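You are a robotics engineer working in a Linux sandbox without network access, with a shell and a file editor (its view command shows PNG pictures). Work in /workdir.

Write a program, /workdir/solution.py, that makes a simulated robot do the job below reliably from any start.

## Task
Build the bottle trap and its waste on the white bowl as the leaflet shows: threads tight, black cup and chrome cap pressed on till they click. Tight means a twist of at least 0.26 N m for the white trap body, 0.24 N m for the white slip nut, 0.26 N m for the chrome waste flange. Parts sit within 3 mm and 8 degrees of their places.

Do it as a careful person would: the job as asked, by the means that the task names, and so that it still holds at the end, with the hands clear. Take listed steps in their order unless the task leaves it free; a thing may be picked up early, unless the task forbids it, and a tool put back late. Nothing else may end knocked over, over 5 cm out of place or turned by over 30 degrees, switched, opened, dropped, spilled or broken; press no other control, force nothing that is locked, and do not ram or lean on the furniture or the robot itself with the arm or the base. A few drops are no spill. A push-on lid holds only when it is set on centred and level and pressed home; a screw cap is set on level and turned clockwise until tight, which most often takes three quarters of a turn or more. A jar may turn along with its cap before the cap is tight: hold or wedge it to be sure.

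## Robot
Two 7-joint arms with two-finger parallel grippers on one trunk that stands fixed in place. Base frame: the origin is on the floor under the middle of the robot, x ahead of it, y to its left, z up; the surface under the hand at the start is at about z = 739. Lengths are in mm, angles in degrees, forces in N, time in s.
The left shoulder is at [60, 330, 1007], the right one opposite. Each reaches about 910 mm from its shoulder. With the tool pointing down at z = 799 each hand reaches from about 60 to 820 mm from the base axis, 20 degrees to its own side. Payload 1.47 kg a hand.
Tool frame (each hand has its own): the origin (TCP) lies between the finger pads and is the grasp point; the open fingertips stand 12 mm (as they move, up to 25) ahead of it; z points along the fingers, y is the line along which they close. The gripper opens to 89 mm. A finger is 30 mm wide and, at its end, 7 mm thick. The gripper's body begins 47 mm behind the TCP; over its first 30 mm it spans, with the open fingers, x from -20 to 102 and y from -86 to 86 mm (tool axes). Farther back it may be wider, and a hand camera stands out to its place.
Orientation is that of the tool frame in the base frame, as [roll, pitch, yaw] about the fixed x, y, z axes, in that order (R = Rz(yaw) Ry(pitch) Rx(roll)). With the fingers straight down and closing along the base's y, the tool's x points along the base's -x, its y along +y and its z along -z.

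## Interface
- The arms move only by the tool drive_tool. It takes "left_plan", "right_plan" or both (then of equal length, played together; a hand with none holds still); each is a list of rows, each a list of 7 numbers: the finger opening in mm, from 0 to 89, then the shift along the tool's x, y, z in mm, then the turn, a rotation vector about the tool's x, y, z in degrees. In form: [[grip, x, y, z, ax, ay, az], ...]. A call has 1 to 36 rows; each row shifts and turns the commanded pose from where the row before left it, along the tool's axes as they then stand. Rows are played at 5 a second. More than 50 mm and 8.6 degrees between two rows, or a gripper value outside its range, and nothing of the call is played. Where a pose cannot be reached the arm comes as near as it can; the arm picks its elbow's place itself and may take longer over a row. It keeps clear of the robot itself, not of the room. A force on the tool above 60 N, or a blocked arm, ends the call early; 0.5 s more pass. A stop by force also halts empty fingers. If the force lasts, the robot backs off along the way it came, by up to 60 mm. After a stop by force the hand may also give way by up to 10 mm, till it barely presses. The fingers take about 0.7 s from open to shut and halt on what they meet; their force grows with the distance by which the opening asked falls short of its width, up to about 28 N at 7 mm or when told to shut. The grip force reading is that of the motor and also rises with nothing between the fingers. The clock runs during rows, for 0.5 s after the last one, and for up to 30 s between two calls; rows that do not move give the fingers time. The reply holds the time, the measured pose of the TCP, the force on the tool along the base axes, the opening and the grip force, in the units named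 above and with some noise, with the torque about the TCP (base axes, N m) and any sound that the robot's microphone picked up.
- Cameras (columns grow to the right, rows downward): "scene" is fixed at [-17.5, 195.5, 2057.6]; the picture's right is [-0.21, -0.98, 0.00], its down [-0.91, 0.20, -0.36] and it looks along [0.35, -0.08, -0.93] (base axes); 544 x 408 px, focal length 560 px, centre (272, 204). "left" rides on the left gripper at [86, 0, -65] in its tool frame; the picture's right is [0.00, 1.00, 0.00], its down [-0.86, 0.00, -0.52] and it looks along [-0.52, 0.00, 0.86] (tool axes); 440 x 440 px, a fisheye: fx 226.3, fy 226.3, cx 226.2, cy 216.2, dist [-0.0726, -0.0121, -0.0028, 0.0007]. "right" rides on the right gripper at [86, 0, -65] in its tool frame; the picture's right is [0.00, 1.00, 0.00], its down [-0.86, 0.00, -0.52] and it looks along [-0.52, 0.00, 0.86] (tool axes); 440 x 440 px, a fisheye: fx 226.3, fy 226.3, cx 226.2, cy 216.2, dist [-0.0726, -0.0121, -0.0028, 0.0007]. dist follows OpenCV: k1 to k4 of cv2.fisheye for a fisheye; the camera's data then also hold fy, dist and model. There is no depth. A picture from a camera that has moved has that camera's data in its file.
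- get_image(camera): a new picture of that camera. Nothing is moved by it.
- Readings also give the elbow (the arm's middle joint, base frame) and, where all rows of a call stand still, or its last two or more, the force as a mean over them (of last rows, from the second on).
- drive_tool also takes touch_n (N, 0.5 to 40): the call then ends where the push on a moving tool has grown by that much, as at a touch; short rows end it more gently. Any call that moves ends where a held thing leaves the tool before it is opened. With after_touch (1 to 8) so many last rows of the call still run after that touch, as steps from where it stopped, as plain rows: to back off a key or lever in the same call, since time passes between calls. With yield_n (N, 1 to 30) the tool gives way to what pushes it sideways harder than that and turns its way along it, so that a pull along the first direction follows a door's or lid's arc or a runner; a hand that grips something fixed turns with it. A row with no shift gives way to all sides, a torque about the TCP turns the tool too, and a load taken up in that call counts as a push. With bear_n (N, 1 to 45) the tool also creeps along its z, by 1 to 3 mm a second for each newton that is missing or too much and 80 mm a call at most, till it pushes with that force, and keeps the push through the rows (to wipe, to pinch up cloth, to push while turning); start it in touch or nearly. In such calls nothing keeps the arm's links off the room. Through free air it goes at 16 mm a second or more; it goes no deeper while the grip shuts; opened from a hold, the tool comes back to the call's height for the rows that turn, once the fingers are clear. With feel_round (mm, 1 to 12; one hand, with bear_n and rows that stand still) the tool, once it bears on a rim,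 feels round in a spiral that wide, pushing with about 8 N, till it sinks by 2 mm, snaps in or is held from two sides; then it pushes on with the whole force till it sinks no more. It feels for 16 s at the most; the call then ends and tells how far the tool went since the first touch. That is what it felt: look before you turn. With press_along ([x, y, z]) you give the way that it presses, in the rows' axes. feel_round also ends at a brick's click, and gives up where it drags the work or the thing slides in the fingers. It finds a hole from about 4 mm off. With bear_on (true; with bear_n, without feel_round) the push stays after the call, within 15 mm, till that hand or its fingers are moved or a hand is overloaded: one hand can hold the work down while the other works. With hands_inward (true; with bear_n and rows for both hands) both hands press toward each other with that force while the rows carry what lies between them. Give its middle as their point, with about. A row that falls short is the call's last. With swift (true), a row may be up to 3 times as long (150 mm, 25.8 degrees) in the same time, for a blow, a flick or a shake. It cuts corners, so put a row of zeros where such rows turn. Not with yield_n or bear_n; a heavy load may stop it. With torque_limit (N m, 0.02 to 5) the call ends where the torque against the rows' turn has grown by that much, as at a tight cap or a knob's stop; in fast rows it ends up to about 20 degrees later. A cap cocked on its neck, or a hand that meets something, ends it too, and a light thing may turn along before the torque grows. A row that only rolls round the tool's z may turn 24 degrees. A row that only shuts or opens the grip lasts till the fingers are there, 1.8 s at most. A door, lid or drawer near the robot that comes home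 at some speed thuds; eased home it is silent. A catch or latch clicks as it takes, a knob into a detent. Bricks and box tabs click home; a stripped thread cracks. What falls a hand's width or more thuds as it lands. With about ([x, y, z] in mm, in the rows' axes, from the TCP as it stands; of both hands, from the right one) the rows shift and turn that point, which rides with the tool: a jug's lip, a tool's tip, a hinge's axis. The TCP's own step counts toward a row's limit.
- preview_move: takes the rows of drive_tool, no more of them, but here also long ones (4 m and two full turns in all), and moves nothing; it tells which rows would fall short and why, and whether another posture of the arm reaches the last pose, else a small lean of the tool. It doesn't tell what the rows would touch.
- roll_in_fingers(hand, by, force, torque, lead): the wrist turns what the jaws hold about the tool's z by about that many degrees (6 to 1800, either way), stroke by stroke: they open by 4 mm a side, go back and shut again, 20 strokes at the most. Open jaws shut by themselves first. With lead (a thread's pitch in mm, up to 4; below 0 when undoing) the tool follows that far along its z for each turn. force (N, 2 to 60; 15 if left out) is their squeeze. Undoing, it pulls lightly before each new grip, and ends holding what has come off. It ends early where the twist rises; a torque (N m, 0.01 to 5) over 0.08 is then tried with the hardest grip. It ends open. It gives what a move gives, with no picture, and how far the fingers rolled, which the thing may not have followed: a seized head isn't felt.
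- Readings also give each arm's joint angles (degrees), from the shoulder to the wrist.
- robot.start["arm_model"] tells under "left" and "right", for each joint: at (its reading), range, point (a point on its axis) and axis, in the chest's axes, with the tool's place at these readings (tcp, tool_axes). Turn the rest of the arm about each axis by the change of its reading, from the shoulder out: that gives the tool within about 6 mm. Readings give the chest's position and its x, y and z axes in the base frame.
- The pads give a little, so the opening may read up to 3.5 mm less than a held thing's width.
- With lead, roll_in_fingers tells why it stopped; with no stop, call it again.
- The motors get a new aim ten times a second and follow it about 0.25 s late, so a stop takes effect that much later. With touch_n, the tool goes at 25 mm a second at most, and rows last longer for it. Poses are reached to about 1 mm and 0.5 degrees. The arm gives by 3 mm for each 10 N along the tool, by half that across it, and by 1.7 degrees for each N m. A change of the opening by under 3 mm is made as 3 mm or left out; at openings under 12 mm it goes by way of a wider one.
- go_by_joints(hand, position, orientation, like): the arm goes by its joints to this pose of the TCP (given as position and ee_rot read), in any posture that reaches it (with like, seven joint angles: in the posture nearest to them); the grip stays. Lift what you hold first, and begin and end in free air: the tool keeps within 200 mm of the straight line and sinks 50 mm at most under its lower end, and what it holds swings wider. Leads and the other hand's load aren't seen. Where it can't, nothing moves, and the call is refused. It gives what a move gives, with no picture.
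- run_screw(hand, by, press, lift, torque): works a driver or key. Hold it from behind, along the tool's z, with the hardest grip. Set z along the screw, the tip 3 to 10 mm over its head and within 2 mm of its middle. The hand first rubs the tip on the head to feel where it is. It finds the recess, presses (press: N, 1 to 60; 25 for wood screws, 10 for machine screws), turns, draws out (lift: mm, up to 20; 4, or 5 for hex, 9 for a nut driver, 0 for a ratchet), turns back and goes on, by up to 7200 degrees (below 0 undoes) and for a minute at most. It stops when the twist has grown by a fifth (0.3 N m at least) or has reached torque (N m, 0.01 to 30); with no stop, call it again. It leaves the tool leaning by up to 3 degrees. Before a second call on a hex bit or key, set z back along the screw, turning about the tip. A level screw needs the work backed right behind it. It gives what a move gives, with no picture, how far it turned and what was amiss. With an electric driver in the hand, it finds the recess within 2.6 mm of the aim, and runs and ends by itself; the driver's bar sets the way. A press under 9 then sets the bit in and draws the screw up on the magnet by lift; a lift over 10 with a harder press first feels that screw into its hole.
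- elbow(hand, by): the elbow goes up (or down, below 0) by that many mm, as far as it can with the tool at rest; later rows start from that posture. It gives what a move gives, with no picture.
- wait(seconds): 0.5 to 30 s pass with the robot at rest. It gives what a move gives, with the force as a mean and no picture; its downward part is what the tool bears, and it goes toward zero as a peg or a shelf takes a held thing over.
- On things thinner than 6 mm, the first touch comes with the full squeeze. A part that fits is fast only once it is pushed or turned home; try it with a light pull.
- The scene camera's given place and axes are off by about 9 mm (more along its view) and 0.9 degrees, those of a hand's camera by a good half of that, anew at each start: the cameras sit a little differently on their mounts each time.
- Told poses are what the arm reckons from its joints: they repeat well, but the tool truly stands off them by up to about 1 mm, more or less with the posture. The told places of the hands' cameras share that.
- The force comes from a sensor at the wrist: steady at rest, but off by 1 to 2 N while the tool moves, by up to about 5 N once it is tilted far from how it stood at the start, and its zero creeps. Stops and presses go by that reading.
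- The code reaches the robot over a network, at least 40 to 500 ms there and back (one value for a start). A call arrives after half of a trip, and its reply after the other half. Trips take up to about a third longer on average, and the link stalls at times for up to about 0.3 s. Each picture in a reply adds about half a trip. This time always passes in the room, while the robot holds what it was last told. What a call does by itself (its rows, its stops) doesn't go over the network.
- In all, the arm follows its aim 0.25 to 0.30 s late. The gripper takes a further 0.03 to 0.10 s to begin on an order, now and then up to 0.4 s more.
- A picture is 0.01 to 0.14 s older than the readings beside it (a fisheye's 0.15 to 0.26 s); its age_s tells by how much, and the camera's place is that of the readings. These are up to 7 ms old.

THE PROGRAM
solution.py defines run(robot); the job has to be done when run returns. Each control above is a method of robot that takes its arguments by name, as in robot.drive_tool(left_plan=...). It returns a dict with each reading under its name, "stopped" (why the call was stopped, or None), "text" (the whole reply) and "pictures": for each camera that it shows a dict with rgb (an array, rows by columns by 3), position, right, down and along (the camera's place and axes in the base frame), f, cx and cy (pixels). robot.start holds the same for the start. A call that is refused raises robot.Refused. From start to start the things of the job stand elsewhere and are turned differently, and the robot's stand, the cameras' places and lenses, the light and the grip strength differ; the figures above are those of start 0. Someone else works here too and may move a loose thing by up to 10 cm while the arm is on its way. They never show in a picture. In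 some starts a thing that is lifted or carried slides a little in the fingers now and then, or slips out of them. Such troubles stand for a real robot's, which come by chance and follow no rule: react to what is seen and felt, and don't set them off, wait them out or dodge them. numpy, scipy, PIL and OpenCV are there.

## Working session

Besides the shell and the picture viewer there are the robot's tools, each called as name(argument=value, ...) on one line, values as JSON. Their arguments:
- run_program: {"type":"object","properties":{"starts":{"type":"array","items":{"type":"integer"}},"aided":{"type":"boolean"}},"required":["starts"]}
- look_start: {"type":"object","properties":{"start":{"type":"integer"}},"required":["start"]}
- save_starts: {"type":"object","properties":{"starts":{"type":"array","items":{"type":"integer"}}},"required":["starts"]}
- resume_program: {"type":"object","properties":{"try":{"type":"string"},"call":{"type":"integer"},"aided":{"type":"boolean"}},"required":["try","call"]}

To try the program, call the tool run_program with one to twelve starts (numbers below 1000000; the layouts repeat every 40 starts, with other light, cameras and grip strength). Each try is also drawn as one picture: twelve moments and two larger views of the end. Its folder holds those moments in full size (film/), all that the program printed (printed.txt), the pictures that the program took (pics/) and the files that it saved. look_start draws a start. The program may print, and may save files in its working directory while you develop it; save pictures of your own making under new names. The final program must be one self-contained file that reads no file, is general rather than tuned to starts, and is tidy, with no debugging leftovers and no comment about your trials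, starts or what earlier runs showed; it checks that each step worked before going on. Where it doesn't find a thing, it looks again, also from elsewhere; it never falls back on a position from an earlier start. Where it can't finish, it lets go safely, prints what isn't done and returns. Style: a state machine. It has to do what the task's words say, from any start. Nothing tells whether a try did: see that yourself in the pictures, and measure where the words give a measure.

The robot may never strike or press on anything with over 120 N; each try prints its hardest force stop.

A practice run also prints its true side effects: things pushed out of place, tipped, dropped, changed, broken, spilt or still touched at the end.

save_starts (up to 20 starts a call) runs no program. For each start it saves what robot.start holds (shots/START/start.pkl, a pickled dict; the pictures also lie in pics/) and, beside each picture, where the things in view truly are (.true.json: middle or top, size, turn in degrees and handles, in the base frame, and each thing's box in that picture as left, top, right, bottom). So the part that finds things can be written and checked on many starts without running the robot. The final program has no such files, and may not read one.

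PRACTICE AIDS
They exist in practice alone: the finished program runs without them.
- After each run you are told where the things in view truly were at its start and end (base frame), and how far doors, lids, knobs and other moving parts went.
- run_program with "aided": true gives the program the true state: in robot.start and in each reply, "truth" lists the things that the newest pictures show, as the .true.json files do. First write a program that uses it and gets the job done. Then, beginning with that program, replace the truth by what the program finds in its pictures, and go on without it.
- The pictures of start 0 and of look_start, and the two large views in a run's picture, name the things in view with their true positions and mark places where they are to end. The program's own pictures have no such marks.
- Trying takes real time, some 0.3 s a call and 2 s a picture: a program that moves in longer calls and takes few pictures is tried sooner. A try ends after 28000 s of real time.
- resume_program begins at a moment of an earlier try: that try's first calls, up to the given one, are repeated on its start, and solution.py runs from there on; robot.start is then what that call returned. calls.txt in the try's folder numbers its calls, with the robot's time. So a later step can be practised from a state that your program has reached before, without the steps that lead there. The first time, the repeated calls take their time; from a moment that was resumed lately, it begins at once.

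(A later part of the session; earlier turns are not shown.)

View /workdir/dev/v.png

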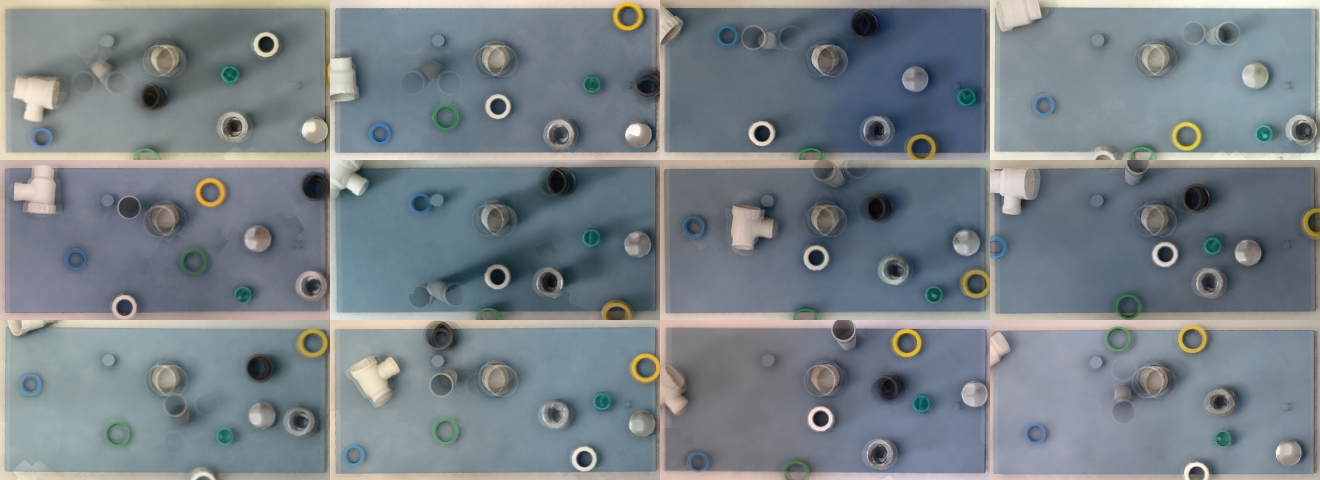

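```bash
cd /workdir && wc -l src/*.py && cat src/a_geom.py src/b_cam.py src/c_shape.py src/d_fit.py
```

```text
  126 src/a_geom.py
   76 src/b_cam.py
  100 src/c_shape.py
  107 src/d_fit.py
  127 src/e_kit.py
  234 src/e_search.py
  247 src/f_arm.py
  275 src/g_plan.py
  117 src/h_wrench.py
  543 src/i_build.py
 1952 total
"""Builds the bottle trap on its bowl, part by part, in the leaflet's order.

The parts are known by their shapes. The hand cameras are calibrated on the
bowl, and find each part by fitting its outline: on the table, in the fingers
and on the stack. Lengths are in mm, angles in degrees, poses 4 x 4 matrices.
"""
import itertools
from dataclasses import dataclass
from enum import Enum, auto
from functools import partial
from typing import NamedTuple

import cv2
import numpy as np
from scipy.optimize import linear_sum_assignment
from scipy.spatial import cKDTree
from scipy.spatial.transform import Rotation

# ---------------------------------------------------------------- geometry

X, Y, Z = np.eye(3)
DOWN = np.diag([-1.0, 1.0, -1.0])
HANDS = ("left", "right")
CAMERA = np.array([86.0, 0.0, -65.0])


def first(items):
    return items[0]


def norm(v):
    return np.linalg.norm(v, axis=-1)


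def unit(v):
    v = np.asarray(v, float)
    return v / (norm(v)[..., None] + 1e-12)


def turn(vector):
    """Rotation matrix of a rotation vector."""
    return cv2.Rodrigues(np.radians(np.asarray(vector, float)))[0]


def turn_vector(matrix):
    return Rotation.from_matrix(matrix[:3, :3]).as_rotvec(degrees=True)


def swing(a, b):
    """The smallest rotation that takes direction a to direction b."""
    axis = np.cross(a, b)
    if norm(axis) < 1e-9:
        axis = np.cross(a, X if abs(a[0]) < 0.9 else Y)
    return turn(unit(axis) * angle_between(a, b))


def angle_between(a, b):
    return np.degrees(np.arccos(np.clip(unit(a) @ unit(b), -1, 1)))


def heading(v):
    return np.degrees(np.arctan2(v[1], v[0]))


def wrap(angle):
    return (angle + 180) % 360 - 180


def pose(position=(0, 0, 0), rotation=np.eye(3)):
    result = np.eye(4)
    result[:3, :3], result[:3, 3] = rotation, position
    return result


def inverse(p):
    return pose(-p[:3, 3] @ p[:3, :3], p[:3, :3].T)


def apply(p, points):
    return np.asarray(points, float) @ p[:3, :3].T + p[:3, 3]


def shifted(p, shift):
    return pose(p[:3, 3] + shift, p[:3, :3])


def turned(p, rotation, about):
    """Pose p after a rotation about a point, both in p's parent frame."""
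    return pose(about - rotation @ about, rotation) @ p


def tilt_of(p):
    return angle_between(p[:3, 2], Z)


def upright(p):
    """The rotation of a pose, with its tilt taken out."""
    return swing(p[:3, 2], Z) @ p[:3, :3]


def between(a, b, share):
    rotation = a[:3, :3] @ turn(share * turn_vector(inverse(a) @ b))
    return pose(a[:3, 3] + share * (b[:3, 3] - a[:3, 3]), rotation)


def apart(a, b):
    """Distance and angle from one pose to another."""
    return norm(a[:3, 3] - b[:3, 3]), norm(turn_vector(inverse(a) @ b))


def fingertip(gap):
    """How far the fingertips stand ahead of the TCP at an opening."""
    return -30.3 + np.sqrt(55.0 ** 2 - (gap / 2 - 9.4) ** 2)


def hand_boxes(gap):
    """The hand as boxes, each two corners in the tool's frame; the last two are its body and camera."""
    half, tip = gap / 2, fingertip(gap)
    finger = np.array([[[-15, half, tip - 40], [15, half + 7, tip]],
                       [[-10, half, tip - 45], [10, half + 16, tip - 8]],
                       [[-19, half + 2, tip - 66], [19, half + 27, tip - 38]],
                       [[-14, 30, -77], [14, max(half + 42, 64), tip - 52]]])
    body = [[[-38, -55, -170], [38, 55, -47]], [[38, -30, -170], [105, 30, -47]]]
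    return np.concatenate([finger, np.sort(finger * [1, -1, 1], axis=1), body])


# ----------------------------------------------------------------- cameras

class Calibration:
    """How an arm and its camera differ from what the robot tells of them."""

    def __init__(self):
        self.mount, self.offset, self.white = np.eye(4), np.zeros(3), None


class View:
    """A picture of a hand's fisheye camera, with the pose and the opening of that hand."""

    def __init__(self, picture, told_tool, gap, calibration):
        self.rgb = np.asarray(picture["rgb"], np.float32)
        axes = np.column_stack([picture[k] for k in ("right", "down", "along")])
        self.told = pose(picture["position"], Rotation.from_matrix(axes).as_matrix())
        self.told_tool, self.calibration = told_tool, calibration
        self.fingers = hand_boxes(gap)[:-2] + [[-2, -1, -1], [2, 1, 1]]
        self.centre = np.array([picture["cx"], picture["cy"]])
        self.angles = np.linspace(0, 1.3, 600)
        self.radii = picture["f"] * self.angles * np.polyval([*picture["dist"][::-1], 1], self.angles ** 2)

    @property
    def camera(self):
        return shifted(self.told, self.calibration.offset) @ self.calibration.mount

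    @property
    def eye(self):
        return self.camera[:3, 3]

    def pixels(self, local):
        """Pixels of points that are given in the camera's frame."""
        off_axis = np.hypot(local[..., 0], local[..., 1]) + 1e-9
        radius = np.interp(np.arctan2(off_axis, local[..., 2]), self.angles, self.radii)
        return self.centre + local[..., :2] * (radius / off_axis)[..., None]

    def project(self, points):
        return self.pixels(apply(inverse(self.camera), points))

    def rays(self, pixels):
        angles = np.interp(norm(pixels - self.centre), self.radii, self.angles)[:, None]
        return np.hstack([unit(pixels - self.centre) * np.sin(angles), np.cos(angles)]) @ self.camera[:3, :3].T

    def sample(self, pixels, image=None, interpolation=cv2.INTER_LINEAR):
        """Colours at an array of pixels with one or two leading axes."""
        image = self.rgb if image is None else image
        grid = pixels.astype(np.float32).reshape(-1, pixels.shape[-2], 2)
        values = cv2.remap(image, grid, None, interpolation, borderMode=cv2.BORDER_REPLICATE)
        return values.reshape(pixels.shape[:-1] + image.shape[2:])

    def tints(self, points):
        """Redness, blueness and brightness at some points, as logarithms against white."""
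        colours = np.log(self.sample(self.project(points)) / self.calibration.white + 0.12)
        red, green, blue = np.moveaxis(colours, -1, 0)
        return np.stack([red - green, blue - green, colours.max(axis=-1)], axis=-1)

    def sees(self, points):
        """Which points are in the picture and not behind the camera's own hand."""
        pixels = self.project(points)
        seen = (norm(pixels - self.centre) < 206) & (pixels[..., 1] < 362)
        to_tool = inverse(shifted(self.told_tool, self.calibration.offset))
        eye = apply(to_tool, self.eye)
        rays = apply(to_tool, points[seen]) - eye + 1e-9
        free = np.ones(len(rays), bool)
        for box in self.fingers:
            reach = (box - eye)[:, None] / rays
            enter, leave = reach.min(axis=0).max(axis=1), reach.max(axis=0).min(axis=1)
            free &= (enter > leave) | (enter > 1) | (leave < 0)
        seen[seen] = free
        return seen


def nearest(views, point, count):
    return sorted(views, key=lambda view: norm(view.eye - point))[:count]


# ------------------------------------------------------------------ shapes

class Lathe:
    """A solid of revolution; its section is a ring of (radius, height) corners."""

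    CELL, PAD = 0.25, 4.0

    def __init__(self, section, frame=np.eye(4)):
        self.section, self.frame = np.array(section, float), frame
        self.low = self.section[:, 1].min() - self.PAD
        cells = (self.section - [0, self.low]) / self.CELL
        self.grid = np.zeros((cells.max(axis=0)[::-1] + self.PAD / self.CELL).astype(int), np.uint8)
        cv2.fillPoly(self.grid, [np.round(cells).astype(np.int32)], 1)

    def contains(self, points):
        local = apply(inverse(self.frame), points)
        column = (np.hypot(local[..., 0], local[..., 1]) / self.CELL + 0.5).astype(int)
        row = ((local[..., 2] - self.low) / self.CELL + 0.5).astype(int)
        rows, columns = self.grid.shape
        return self.grid[np.clip(row, 0, rows - 1), np.minimum(column, columns - 1)] > 0

    def contours(self, eye, spacing):
        """Points, tangents and outward normals of its rims, and of its flanks from an eye."""
        eye = apply(inverse(self.frame), eye)
        steps = np.roll(self.section, -1, axis=0) - self.section
        normals = unit(steps[:, ::-1] * [1, -1])
        found = []
        for corner, step, normal, before in zip(self.section, steps, normals, np.roll(normals, 1, axis=0)):
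            if corner[0] > 1:
                angles = np.linspace(0, 2 * np.pi, int(2 * np.pi * corner[0] / spacing) + 2)[:-1]
                radial = np.column_stack([np.cos(angles), np.sin(angles), 0 * angles])
                mean = unit(normal + before)
                found.append((radial * corner[0] + Z * corner[1], np.cross(Z, radial),
                              radial * mean[0] + Z * mean[1], np.full(len(angles), normal @ before < 0.6)))
            cosine = (normal @ corner - normal[1] * eye[2]) / (normal[0] * np.hypot(*eye[:2]) + 1e-9)
            count = int(norm(step) / spacing + 0.3)
            if abs(cosine) < 1 and count and corner[0] + step[0] / 2 > 1:
                line = corner + step * (np.arange(count)[:, None] + 0.5) / count
                for side in (1, -1):
                    radial = turn(Z * (heading(eye) + side * np.degrees(np.arccos(cosine)))) @ X
                    plane = np.array([radial, Z])
                    found.append((line @ plane, np.tile(unit(step) @ plane, (count, 1)),
                                  np.tile(normal @ plane, (count, 1)), np.ones(count, bool)))
        points, tangents, outward, sharp = (np.concatenate(column) for column in zip(*found))
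        rotation = self.frame[:3, :3].T
        return apply(self.frame, points), tangents @ rotation, outward @ rotation, sharp


class Shape:
    """A rigid thing made of solids of revolution."""

    def __init__(self, *lathes):
        self.lathes, self.is_round = lathes, len(lathes) == 1
        self.skin = np.concatenate([self._skin(lathe) for lathe in lathes])
        self.radius, self.height = lathes[0].section.max(axis=0)
        self.middle = Z * self.height / 2
        self.extent = norm(self.skin - self.middle).max()

    @staticmethod
    def _skin(lathe, spacing=6):
        points = []
        for a, b in zip(lathe.section, np.roll(lathe.section, -1, axis=0)):
            for radius, height in np.linspace(a, b, int(norm(b - a) / spacing) + 2)[:-1]:
                angles = np.linspace(0, 2 * np.pi, int(2 * np.pi * radius / spacing) + 2)[:-1]
                points += [(radius * np.cos(t), radius * np.sin(t), height) for t in angles]
        return apply(lathe.frame, points)

    def contains(self, points):
        return np.any([lathe.contains(points) for lathe in self.lathes], axis=0)

    def blocks(self, points, directions, nearest=0.8):
        """Which rays run into the shape."""
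        steps = np.arange(nearest, 2 * self.extent, 1.5)[:, None]
        return self.contains(points[:, None] + steps * directions[:, None]).any(axis=1)

    def edges(self, eye, spacing):
        """What an eye sees of it: edge points, the way across each, and if it is on the outline."""
        columns = zip(*(lathe.contours(eye, spacing) for lathe in self.lathes))
        points, tangents, outward, sharp = (np.concatenate(column) for column in columns)
        sight = unit(eye - points)
        seen = ~self.blocks(points + 0.45 * outward, sight, 0)
        points, tangents, outward, sharp, sight = (a[seen] for a in (points, tangents, outward, sharp, sight))
        across = unit(np.cross(tangents, sight))
        across *= np.where(np.sum(across * outward, axis=1) < 0, -1, 1)[:, None]
        outline = ~self.blocks(points + 0.45 * across, -sight, -3)
        crowded = self.blocks(points + 1.5 * across, sight) & outline
        keep = (outline | sharp) & ~crowded
        return points[keep], across[keep], outline[keep]

    def face(self, eye):
        """Some points of its skin that an eye sees."""
        points = self.skin[::len(self.skin) // 150 + 1]
        return points[~self.blocks(points, unit(eye - points), 1.5)]

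    def resting(self, tilt):
        """Its pose as it lies at a tilt with its middle over the origin; a side branch sinks till it rests, too."""
        attitude = turn(Y * (0 if self.is_round or tilt % 180 == 0 else 10)) @ turn(X * tilt)
        return pose(-attitude @ self.middle * [1, 1, 0] - Z * (self.skin @ attitude[2]).min(), attitude)


# --------------------------------------------------------- fitting outlines

class EdgeMatch:
    """The edges of one shape in one view, with the picture's steps across each."""

    STEP = 0.5

    def __init__(self, view, shape, in_camera, reach, hiders=(), spacing=2.0):
        self.view = view
        world = view.camera @ in_camera
        eye = inverse(in_camera)[:3, 3]
        spacing *= max(1, norm(eye - shape.middle) / 200)
        points, across, outline = shape.edges(eye, spacing)
        seen = view.sees(apply(world, points)) & view.sees(apply(world, points + 1.2 * across))
        for other, where in hiders:
            there = apply(inverse(where) @ world, points)
            sight = unit(apply(inverse(where), view.camera[:3, 3]) - there)
            start = np.sum((other.middle - there) * sight, axis=1) - other.extent
            nearest = there + sight * (start + other.extent)[:, None]
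            near = seen & (norm(nearest - other.middle) < other.extent) & (start > -2 * other.extent)
            entry = there + sight * np.maximum(start, 0)[:, None]
            seen[near] = ~other.blocks(entry[near], sight[near])
        self.points, self.outline = points[seen], outline[seen]
        self.count = len(self.points)
        if not self.count:
            return
        self.pixels = view.pixels(apply(in_camera, self.points))
        along = np.cross(across[seen], unit(eye - self.points))
        tangent = unit(view.pixels(apply(in_camera, self.points + 0.1 * along)) - self.pixels)
        self.normals = tangent[:, ::-1] * [1, -1]
        self.offsets = np.arange(-reach, reach + self.STEP / 2, self.STEP)
        spots = np.arange(-reach - 2, reach + 2 + self.STEP / 2, self.STEP)
        line = self.pixels[:, None] + spots[:, None] * self.normals[:, None]
        colours = sum(view.sample(line + slide * tangent[:, None], interpolation=cv2.INTER_CUBIC)
                      for slide in (-1, 0, 1)) / 3
        slope = norm(colours[:, 2:] - colours[:, :-2])
        level = np.sqrt(norm(colours[:, 4:-4]) / 200 + 0.1)
        before, here, after = slope[:, 2:-4], slope[:, 3:-3], slope[:, 4:-2]
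        peak = (here >= before) & (here > after)
        self.places = self.offsets + peak * self.STEP * (after - before) / (4 * here - 2 * (before + after) + 1e-6)
        strength = np.maximum(here / level - 2.5, 0) * peak
        self.strength = strength / (strength + 20)

    def moved(self, in_camera):
        """How far each point has moved across its edge in the picture."""
        return np.sum((self.view.pixels(apply(in_camera, self.points)) - self.pixels) * self.normals, axis=1)

    def pull(self, in_camera, blur):
        """For each point, the way to the likeliest step near it, and a weight."""
        way = self.places - self.moved(in_camera)[:, None]
        likelihood = self.strength ** 2 * np.exp(-0.5 * (way / blur) ** 2)
        total = likelihood.sum(axis=1) + 1e-9
        weight = total / (total + 0.08) * np.where(self.outline, 1, 0.4)
        return (likelihood * way).sum(axis=1) / total, weight

    def support(self, in_camera):
        """For each point, how clearly the picture has an edge right there."""
        way = self.places - self.moved(in_camera)[:, None]
        return (np.minimum(3 * self.strength, 1) * np.exp(-0.5 * way ** 2)).max(axis=1)


def fit_edges(pairs, layout, spread, reach, hiders=(), spacing=2.0):
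    """Finds the unknowns for which shapes best cover the edges in their views.

    pairs holds (view, shape); layout(x) gives each shape's pose in its camera.
    The unknowns x are expected within spread of zero, the edges within reach
    pixels. Returns x and the share of the edges that the pictures bear out.
    """
    spread = np.maximum(spread, 1e-3)
    x = np.zeros(len(spread))
    blurs = [max(reach / 2, 1.0)]
    while blurs[-1] > 1:
        blurs.append(max(blurs[-1] / 2, 1.0))
    for blur in blurs + [0.7]:
        matches = [EdgeMatch(view, shape, where, round(2 * blur + 1.5), hiders, spacing)
                   for (view, shape), where in zip(pairs, layout(x))]
        if sum(match.count for match in matches) < 12:
            return x, 0.0

        def each(method, values, *more):
            return [method(match, where, *more) for match, where in zip(matches, layout(values)) if match.count]

        slopes = np.column_stack([np.concatenate(each(EdgeMatch.moved, x + 0.02 * step)) / 0.02
                                  for step in np.eye(len(x))])
        prior = (max(blur, 3) / spread) ** 2
        for _ in range(5):
            way, weight = (np.concatenate(column) for column in zip(*each(EdgeMatch.pull, x, blur)))
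            weighted = slopes.T * weight
            x = x + np.linalg.solve(weighted @ slopes + np.diag(prior), weighted @ way - prior * x)
    support = np.concatenate(each(EdgeMatch.support, x))
    weight = np.concatenate([np.where(match.outline, 1, 0.4) for match in matches if match.count])
    return x, float(support @ weight / weight.sum())


def fit_pose(shape, views, guess, spread, reach, hiders=(), axes=np.eye(3), spacing=2.0):
    """Refines a shape's pose; spread is the doubt along and about the given axes."""
    middle = apply(guess, shape.middle)
    to_cameras = [inverse(view.camera) for view in views]

    def placed(x):
        return shifted(turned(guess, turn(axes @ x[3:]), middle), axes @ x[:3])

    x, score = fit_edges([(view, shape) for view in views], lambda x: to_cameras @ placed(x),
                         spread, reach, hiders, spacing)
    return placed(x), score
```

```bash
cd /workdir && cat src/e_kit.py src/e_search.py
```

```text
# ----------------------------------------------------------------- the kit

@dataclass(frozen=True)
class Hold:
    """A way to have the fingers on a part, in that part's frame."""
    height: float        # up to which the fingers reach along its axis
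    width: float         # the opening at which they are on it
    clear: float         # the opening with which they come and go
    grip: float = 0.0    # the opening that is asked for to hold it
    depth: float = 7.0   # how far behind their ends its axis crosses them; None: at their foremost corner
    leans: tuple = (0, 10, 20, -10, 30, -20, 45, -45, 60, -60, 75, 86, -75, -86)

    def tool(self, azimuth, lean):
        """The tool's pose; a positive lean lifts the camera."""
        rotation = turn(Z * azimuth) @ DOWN @ turn(Y * lean)
        tip = fingertip(self.width)
        corner = rotation @ [-12 * np.sign(lean * (90 - abs(lean))), 0, tip - 3]
        on_axis = corner if self.depth is None else rotation[:, 2] * (tip - self.depth)
        return pose([*-on_axis[:2], self.height - corner[2] + 3 * np.sign(90 - abs(lean))], rotation)


@dataclass(eq=False)
class Part:
    """A part of the kit. Its frame is at its foot, with z up as it is built in."""
    name: str
    shape: Shape
    tint: tuple             # see View.tints
    tilts: tuple            # at which it can lie about, the most usual first
    holds: tuple = ()       # to carry it
    entry: float = 0.0      # heights above the board: where it meets the stack,
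    rest: float = 0.0       # where it comes to rest by itself,
    home: float = 0.0       # and where it belongs
    press: Hold = None      # to press it home,
    forces: tuple = ()      # with these forces in turn
    clicks: bool = False
    twist: Hold = None      # to screw it home,
    torque: float = 0.0     # to this torque at least
    pose: np.ndarray = None  # where it is, if that is known
    turned: float = 0.0     # how far it has been screwed on

    @property
    def middle(self):
        return apply(self.pose, self.shape.middle)

    @property
    def skin(self):
        return apply(self.pose, self.shape.skin)


def lathed(*section):
    return Shape(Lathe(section))


def from_inside(height, grip, lean):
    """A soft ring is carried on spread fingers, upright or on their corners."""
    return Hold(height, grip, 0, grip, None, (lean,))


def from_above(height, gap):
    return Hold(height, gap, gap, gap, None, (0, 5, 10, 15, 20, 25))


def from_below(height, width):
    """For a part that stands on its head."""
    return Hold(height, width, width + 16, leans=(135, -135, 120, -120))


BOARD_THICKNESS = 9.0
TALLEST = 99.0
THREAD_TURN = 1120.0
HOLDER = lathed((27.5, 0), (35, 0), (35, 10), (27.5, 10))
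OUTLET = Lathe([(0, 22), (16.3, 22), (16.3, 45), (17.6, 45), (17.6, 57.3), (14.4, 57.3), (14, 27), (0, 27)],
               pose(Z * 38, turn(Y * 90)))
BODY_BARREL = Hold(18, 52.8, 66)
OUTLET_HOLD = Hold(32.7, 34.4, 56, leans=(40, 45, 30, 20))
CUP_HOLD = Hold(4, 47.6, 70, depth=10, leans=(-78,))


def make_kit():
    """The parts, in the leaflet's order."""
    return [
        Part("white trap bowl", lathed((0, 0), (27.2, 0), (27.1, 43), (25.8, 56), (24.3, 56), (24.1, 3), (0, 3)),
             (0, 0, -0.1), (0,), press=from_above(56, 38), forces=(8,)),
        Part("green bowl seal", lathed((21.1, 0), (22.7, 0), (23.7, 6.7), (25.9, 6.9), (26, 9), (21.2, 9)),
             (-0.6, -0.3, -0.25), (0, 17), (from_inside(2, 19, 0), from_inside(2.5, 31, 45)),
             56, 54.3, 50, from_above(9, 39), (20, 35, 50)),
        Part("white trap body",
             Shape(Lathe([(27.6, 0), (29.3, 0), (29.6, 15.3), (26.4, 19), (26, 58.6), (20.9, 64.7), (20.7, 84),
                          (17.2, 84), (16.5, 14), (26.3, 14)]), OUTLET),
             (0, 0, 0.3), (95, -95, 108, -108, 120, -120, 0),
             (Hold(66, 41.5, 62, depth=10), Hold(98, 41.5, 62, depth=10, leans=(100, -100, 115, -115))),
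             59, 52, 44.3, twist=Hold(65, 41.5, 54, leans=(0, 10, 20)), torque=0.26),
        Part("grey inlet pipe",
             lathed((14, 0), (16.1, 0), (16, 82.3), (16.3, 82.3), (16.3, 90.3), (16, 90.3), (16, 95), (13.7, 95)),
             (0, 0.05, -0.35), (0, 90, 180), (Hold(75, 31.8, 48, depth=10), from_below(20, 31.8)),
             128.3, 124.5, 98, from_above(95, 21), (20, 30, 40, 50, 58)),
        Part("blue cone washer", lathed((16.7, 0), (19.4, 0), (20.8, 3), (20.9, 9), (16.1, 9)),
             (-0.48, 0.4, -0.1), (0, 20), (from_inside(2, 20, 45),),
             193.3, 191.5, 125.3, from_above(9, 36), (12, 25)),
        Part("white slip nut",
             lathed((22.4, 0), (24.6, 0), (24.8, 18.3), (23.6, 20), (16.6, 20), (17.1, 16.7), (21.7, 16.7)),
             (0, 0, 0.2), (0, 17, 90, 180), (Hold(7, 49.5, 64), from_below(15, 49.5)),
             193.3, 126, 118.3, twist=Hold(8, 49.5, 62, leans=(0, 10, 20)), torque=0.24),
        Part("black waste cup",
             lathed((17.2, 0), (19.5, 0), (19.7, 12), (23.9, 18.5), (24.2, 41.3), (26, 41.5), (25.9, 46), (21.4, 46),
                    (20.5, 18), (17, 15)),
             (0, 0.05, -1.15), (0, 80, 180), (Hold(32, 51.2, 66, depth=10), from_below(37, 47.6)),
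             193.3, 176.4, 174.8, from_above(46, 39), (20, 35, 50, 58), clicks=True),
        Part("yellow basin gasket", lathed((26.5, 0), (28.9, 0), (28.9, 11), (20.9, 11), (20.7, 4.5), (26.5, 4.5)),
             (0.2, -1, 0.2), (0, 17), (from_inside(3.3, 19, 0), from_inside(3.8, 30.5, 45)),
             220.8, 218, 216.5, from_above(11, 42), (20, 35)),
        Part("chrome waste flange",
             lathed((14, 0), (18.8, 0), (19.5, 24.5), (28.5, 24.5), (28.9, 31), (19.8, 32), (17.7, 28.7),
                    (17.3, 3.7), (13.5, 3.5)),
             (0, 0.05, -0.3), (0, 20, 68, 180), (Hold(23, 57.6, 72), from_below(18, 38)),
             227.9, 208, 202.3, twist=Hold(27, 57.6, 70, leans=(0, 5, 10, 15, 20)), torque=0.26),
        Part("teal hair catcher",
             lathed((0, 0), (16.6, 0), (16.8, 20), (14.4, 20), (14.8, 3), (4, 3), (3.8, 44), (0, 44)),
             (-0.85, 0.13, -0.15), (0, 20, 90, 118), (Hold(31, 8, 26),),
             234, 205.5, 205.5, from_above(44, 0), (8,)),
        Part("chrome waste cap",
             lathed((4.5, 0), (8.3, 0), (8.3, 11.5), (25.3, 11.8), (25.8, 15.3), (15, 18), (0, 19), (0, 10), (4.5, 10)),
             (0, 0, 0), (0, 35, 65, 180), (Hold(7, 51.9, 66), from_below(10, 16.6)),
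             249.5, 241.3, 239.8, from_above(19, 0), (20, 35, 50, 58), clicks=True),
    ]


# ---------------------------------------------------------- finding things

SURE = 0.35


class EdgeMap:
    """Where views from above agree on an edge, layer by layer; its direction is kept as a doubled angle."""

    CELL = np.array([2.0, 2.0, 3.0])
    MARGIN, SIZE, FOCAL = 32, 440, 180.0

    def __init__(self, views, low, high):
        self.corner = np.array(low, float)
        first = self.corner - self.MARGIN * self.CELL * [1, 1, 0]
        columns, rows, layers = (np.subtract(high, low) / self.CELL).astype(int) + np.array([2, 2, 0]) * self.MARGIN + 1
        sums = np.zeros((layers, rows, columns, 3), np.float32)
        for view in views:
            edges, way = self._straight_down(view), first - view.eye
            for layer in range(layers):
                scale = self.FOCAL / max(-way[2] - layer * self.CELL[2], 1)
                matrix = np.column_stack([np.diag(scale * self.CELL[:2]), scale * way[:2] + (self.SIZE - 1) / 2])
                sums[layer] += cv2.warpAffine(edges, matrix, (columns, rows), flags=cv2.WARP_INVERSE_MAP | cv2.INTER_LINEAR)
        self.edges = np.moveaxis(sums[..., :2] / (sums[..., 2:] + 0.03), -1, 1).copy()

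    def _straight_down(self, view):
        """A view's weighted edges and the weights, as a camera that looks straight down would have them."""
        slopes = (np.arange(self.SIZE) - (self.SIZE - 1) / 2) / self.FOCAL
        rays = np.dstack([*np.meshgrid(slopes, slopes), -np.ones((self.SIZE, self.SIZE))])
        points = view.eye + 200 * rays
        image = np.sqrt(view.sample(view.project(points)) / view.calibration.white + 0.02)
        slope = cv2.Sobel(image, -1, 1, 0) + 1j * cv2.Sobel(image, -1, 0, 1)
        doubled = np.sum(slope ** 2, axis=2)
        doubled /= np.abs(doubled) + 0.25
        seen = cv2.resize(view.sees(points[2::4, 2::4]).astype(float), None, fx=4, fy=4) > 0.99
        weight = seen / norm(rays) ** 6
        layers = np.dstack([doubled.real * weight, doubled.imag * weight, weight])
        return cv2.GaussianBlur(layers.astype(np.float32), None, 0.7)

    def match(self, points, across):
        """For each cell, how well an outline whose points are given from there fits."""
        layers, _, rows, columns = self.edges.shape
        total = np.zeros((rows - 2 * self.MARGIN, columns - 2 * self.MARGIN), np.float32)
        cells = np.round((points - Z * self.corner[2]) / self.CELL).astype(int) + [self.MARGIN, self.MARGIN, 0]
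        cells = np.clip(cells, 0, [2 * self.MARGIN, 2 * self.MARGIN, layers - 1])
        for (column, row, layer), (x, y, _) in zip(cells, across):
            window = self.edges[layer, :, row:row + total.shape[0], column:column + total.shape[1]]
            total += cv2.addWeighted(window[0], x * x - y * y, window[1], 2 * x * y, 0)
        return total / len(points)

    def candidates(self, shape, tilt, floors, count=8):
        """The best fitting poses of a shape that lies at some tilt on one of some floors."""
        resting = shape.resting(tilt)
        points, across, _ = shape.edges(shape.middle + 400 * resting[2, :3], 5.0)
        points, across = (column[::len(points) // 70 + 1] for column in (points, across))
        yaws = range(0, 360, 15 if not shape.is_round or 40 < tilt < 180 else 45 if tilt % 180 else 360)
        poses = [pose(Z * floor, turn(Z * yaw)) @ resting for yaw in yaws for floor in floors]
        scores = np.array([self.match(apply(where, points), across @ where[:3, :3].T) for where in poses])
        best = scores.max(axis=0)
        peaks = np.argwhere(best >= cv2.dilate(best, np.ones((21, 21))))
        peaks = sorted(peaks, key=lambda peak: -best[tuple(peak)])[:count]
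        return [(best[row, column], shifted(poses[scores[:, row, column].argmax()],
                                            (self.corner + self.CELL * [column, row, 0]) * [1, 1, 0]))
                for row, column in peaks]


def seen_points(shape, where, view):
    points = apply(where, shape.face(apply(inverse(where), view.eye)))
    return points[view.sees(points)]


def likeness(part, where, views):
    """How well the colours at a pose are those of a part, from 0 to 1; close to the hand it may be in its shade."""
    tints = [view.tints(points) for view in views if len(points := seen_points(part.shape, where, view))]
    if not tints:
        return 0.0
    off = np.median(np.concatenate(tints), axis=0) - part.tint
    shade = np.interp(norm(views[0].told_tool[:3, 3] - apply(where, part.shape.middle)), [60, 110], [2.2, 1.0])
    return 1 / (1 + (norm(off[:2]) / (0.28 + 0.35 * norm(np.array(part.tint[:2])))) ** 4 + (off[2] / shade) ** 4)


def rated_fit(part, views, guess, spread, reach=5, **options):
    """How sure it is that a part lies near a guess, and its pose there."""
    where, score = fit_pose(part.shape, views, guess, spread, reach, **options)
    return score * likeness(part, where, views), where


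def refine(part, views, guess, level):
    """Like rated_fit, for a loose part: it lies flat on the board or the table unless the views say otherwise."""
    views = nearest(views, guess[:3, 3], 4)
    score, where = rated_fit(part, views, guess, (4, 4, 4, 10, 10, 10), spacing=3.0)
    if tilt_of(where) < 25:
        foot = apply(where, part.shape.middle) - part.shape.middle
        foot[2] = min((level, level - BOARD_THICKNESS), key=lambda floor: abs(floor - foot[2]))
        flat_score, flat = rated_fit(part, views, pose(foot, upright(where)), (2, 2, 0, 0, 0, 5), 3, spacing=3.0)
        if flat_score > 0.9 * score:
            return max(score, flat_score), flat
    return score, where


def sightings(part, edge_map, views, level, taken):
    """Where a part may lie: pairs of how sure that is and the pose."""
    for tilt in part.tilts:
        guesses = [(score * likeness(part, where, nearest(views, where[:3, 3], 2)), where)
                   for score, where in edge_map.candidates(part.shape, tilt, (level, level - BOARD_THICKNESS))
                   if site_of(part, where, taken) is None]
        for _, guess in sorted(guesses, key=first, reverse=True)[:3 if tilt == part.tilts[0] else 2]:
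            score, where = refine(part, views, guess, level)
            yield score * (1.0 if abs(tilt_of(where) - part.tilts[0]) < 30 else 0.9), where


def site_of(part, where, sites):
    """The number of the site at which a part's middle lies, or None."""
    middle = apply(where, part.shape.middle)
    return next((number for number, site in enumerate(sites) if norm((middle - site)[:2]) < 33), None)


def find_parts(parts, views, centre, reach, taken):
    """Poses of the parts that are seen round a point at the board's level, off the sites that are taken."""
    edge_map = EdgeMap(views, centre - [*reach, BOARD_THICKNESS], centre + [*reach, TALLEST])
    options = [(score, row, where) for row, part in enumerate(parts)
               for score, where in sightings(part, edge_map, views, centre[2], taken) if score > SURE]
    sites, poses = list(taken), {}
    scores = np.zeros((len(parts), len(taken) + len(options)))
    for score, row, where in sorted(options, key=first, reverse=True):
        if site_of(parts[row], where, sites) is None:
            sites.append(apply(where, parts[row].shape.middle))
        cell = row, site_of(parts[row], where, sites)
        if cell[1] >= len(taken) and cell not in poses:
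            scores[cell], poses[cell] = score ** 2, where
    return {parts[cell[0]]: poses[cell] for cell in zip(*linear_sum_assignment(scores, True)) if cell in poses}


def find_outlet(views, seat, hiders):
    """How sure it is that the outlet of a body is seen, and its direction."""
    shape, to_cameras = Shape(Lathe(OUTLET.section)), [inverse(view.camera) for view in views]

    def fitted(yaw):
        x, score = fit_edges([(view, shape) for view in views],
                             lambda x: to_cameras @ seat @ pose(x[:3], turn(Z * (yaw + x[3]))) @ OUTLET.frame,
                             (0.3, 0.3, 2, 8), 5, hiders, 3.0)
        return score, yaw + x[3]

    return max(map(fitted, range(0, 360, 12)))


def find_bowl(bowl, views, centre, reach):
    """Where the bowl's foot seems to be in some views whose camera is not calibrated yet, or None."""
    edge_map = EdgeMap(views, centre - [*reach, 21], centre + [*reach, 78])
    guesses = edge_map.candidates(bowl.shape, 0, centre[2] + np.arange(-21, 22, 3))
    fits = [rated_fit(bowl, views, guess, (6, 6, 9, 0, 0, 0), hiders=[(HOLDER, guess)]) for _, guess in guesses]
    score, where = max(((score / (1 + ((where[2, 3] - centre[2]) / 26) ** 6), where) for score, where in fits), key=first)
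    return where[:3, 3] if score > SURE else None


def guess_mount(views, feet):
    """Shifts a camera on its mount so that the places where it sees the bowl agree; returns that place."""
    rows = np.vstack([np.hstack([np.eye(3), -view.told[:3, :3]]) for view in views] + [0.2 * np.eye(6)[3:]])
    x = np.linalg.lstsq(rows, np.concatenate([*feet, np.zeros(3)]), rcond=None)[0]
    views[0].calibration.mount = pose(x[3:])
    return x[:3]


def fit_mount(bowl, views, foot, height_doubt):
    """Calibrates a camera on the bowl; returns how sure that is, and the bowl's foot."""
    calibration = views[0].calibration

    def layout(x):
        return [inverse(view.camera @ pose(x[:3], turn(x[3:6]))) @ pose(foot + x[6:]) for view in views]

    x, score = fit_edges([(view, bowl.shape) for view in views], layout, [9, 9, 9, 1, 1, 1, 9, 9, height_doubt],
                         7, [(HOLDER, pose(foot))])
    calibration.mount = calibration.mount @ pose(x[:3], turn(x[3:6]))
    colours = np.concatenate([view.sample(view.project(points)) for view in views
                              if len(points := seen_points(bowl.shape, pose(foot + x[6:]), view))])
    calibration.white = np.percentile(colours, 75, axis=0)
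    return score, foot + x[6:]


def find_board(views, base):
    """The frame and the half size of the dark, bluish board that the bowl stands on."""
    cell = 2.0
    lengthwise, crosswise = np.arange(-440, 441, cell), np.arange(-250, 251, cell)
    points = apply(pose(base, turn(-Z * 90)), np.dstack(np.meshgrid(lengthwise, crosswise, 0)))
    shades = [np.where(view.sees(points), view.tints(points) @ [-1, 1, -0.5], np.nan) for view in views]
    shade = np.ma.median(np.ma.masked_invalid(shades), axis=0).filled(0)

    def sides(yaw):
        matrix = cv2.getRotationMatrix2D((len(lengthwise) // 2, len(crosswise) // 2), yaw, 1)
        image = cv2.warpAffine(shade, matrix, shade.shape[::-1], borderMode=cv2.BORDER_REPLICATE)
        rises = (np.diff(image[np.abs(crosswise + 40) < 130], axis=1).clip(-0.3, 0.3).mean(axis=0),
                 np.diff(image[:, np.abs(lengthwise) < 290], axis=0).clip(-0.3, 0.3).mean(axis=1))
        sharpness, limits = 0, []
        for rise, places in zip(rises, (lengthwise, crosswise)):
            for sense in (-1, 1):
                fall = -sense * rise * (sense * places[1:] > 60)
                sharpness += fall.max()
                limits.append(places[fall.argmax()] + cell / 2)
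        return sharpness, yaw, np.reshape(limits, (2, 2))

    _, yaw, limits = max((sides(yaw) for yaw in np.arange(-25, 25, 0.25)), key=first)
    return pose(base, turn(Z * (yaw - 90))) @ pose([*limits.mean(axis=1), 0]), np.diff(limits)[:, 0] / 2


def find_leaflet(views, board, half_size):
    """Points of the leaflet that leans behind the board: the plane in which the views agree on its print."""
    width, length, slope = 420, 328, 54
    inks = [cv2.GaussianBlur(cv2.morphologyEx(np.log(view.rgb.mean(axis=2) + 30), cv2.MORPH_BLACKHAT,
                                              np.ones((7, 7))), None, 0.8).clip(0, 0.3) for view in views]
    marks = [np.argwhere((ink > 0.12) & (ink >= cv2.dilate(ink, np.ones((2, 2)))))[:, ::-1] for ink in inks]
    rays = [view.rays(pixels) for view, pixels in zip(views, marks)]
    rays = [ray[view.sees(view.eye + 400 * ray) & (ray @ board[:3, 1] > 0)] for view, ray in zip(views, rays)]

    def agreement(yaw, distance):
        sheet = board @ pose([0, distance, -BOARD_THICKNESS], turn(Z * yaw) @ turn(X * slope))
        places, weights = [], []
        for view, ray in zip(views, rays):
            eye, ray = apply(inverse(sheet), view.eye), ray @ sheet[:3, :3]
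            local = eye - ray * (eye[2] / np.minimum(ray[:, 2:], -1e-3))
            local = np.vstack([local[(np.abs(local[:, 0]) < width) & (np.abs(local[:, 1] - 170) < 150)], Y * length])
            places.append(local[:, 0])
            weights.append(np.median([other.sample(other.project(apply(sheet, local)), ink)
                                      for other, ink in zip(views, inks) if other is not view], axis=0))
        printed = np.concatenate(places)[np.concatenate(weights) > 0.12]
        return len(printed), printed, sheet

    count, printed, sheet = max((agreement(yaw, half_size[1] + gap) for yaw in np.arange(-24, 25, 1.5)
                                 for gap in range(-10, 160, 4)), key=first)
    middles = np.arange(-200, 201, 5)
    covered = np.array([np.sum(np.abs(printed - middle) < width / 2) for middle in middles])
    possible = middles[covered >= 0.98 * covered.max()]
    grid = np.mgrid[possible[0] - width / 2:possible[-1] + width / 2 + 12:12, 0:length + 12:12, 0:1]
    return apply(sheet, grid.reshape(3, -1).T)
```

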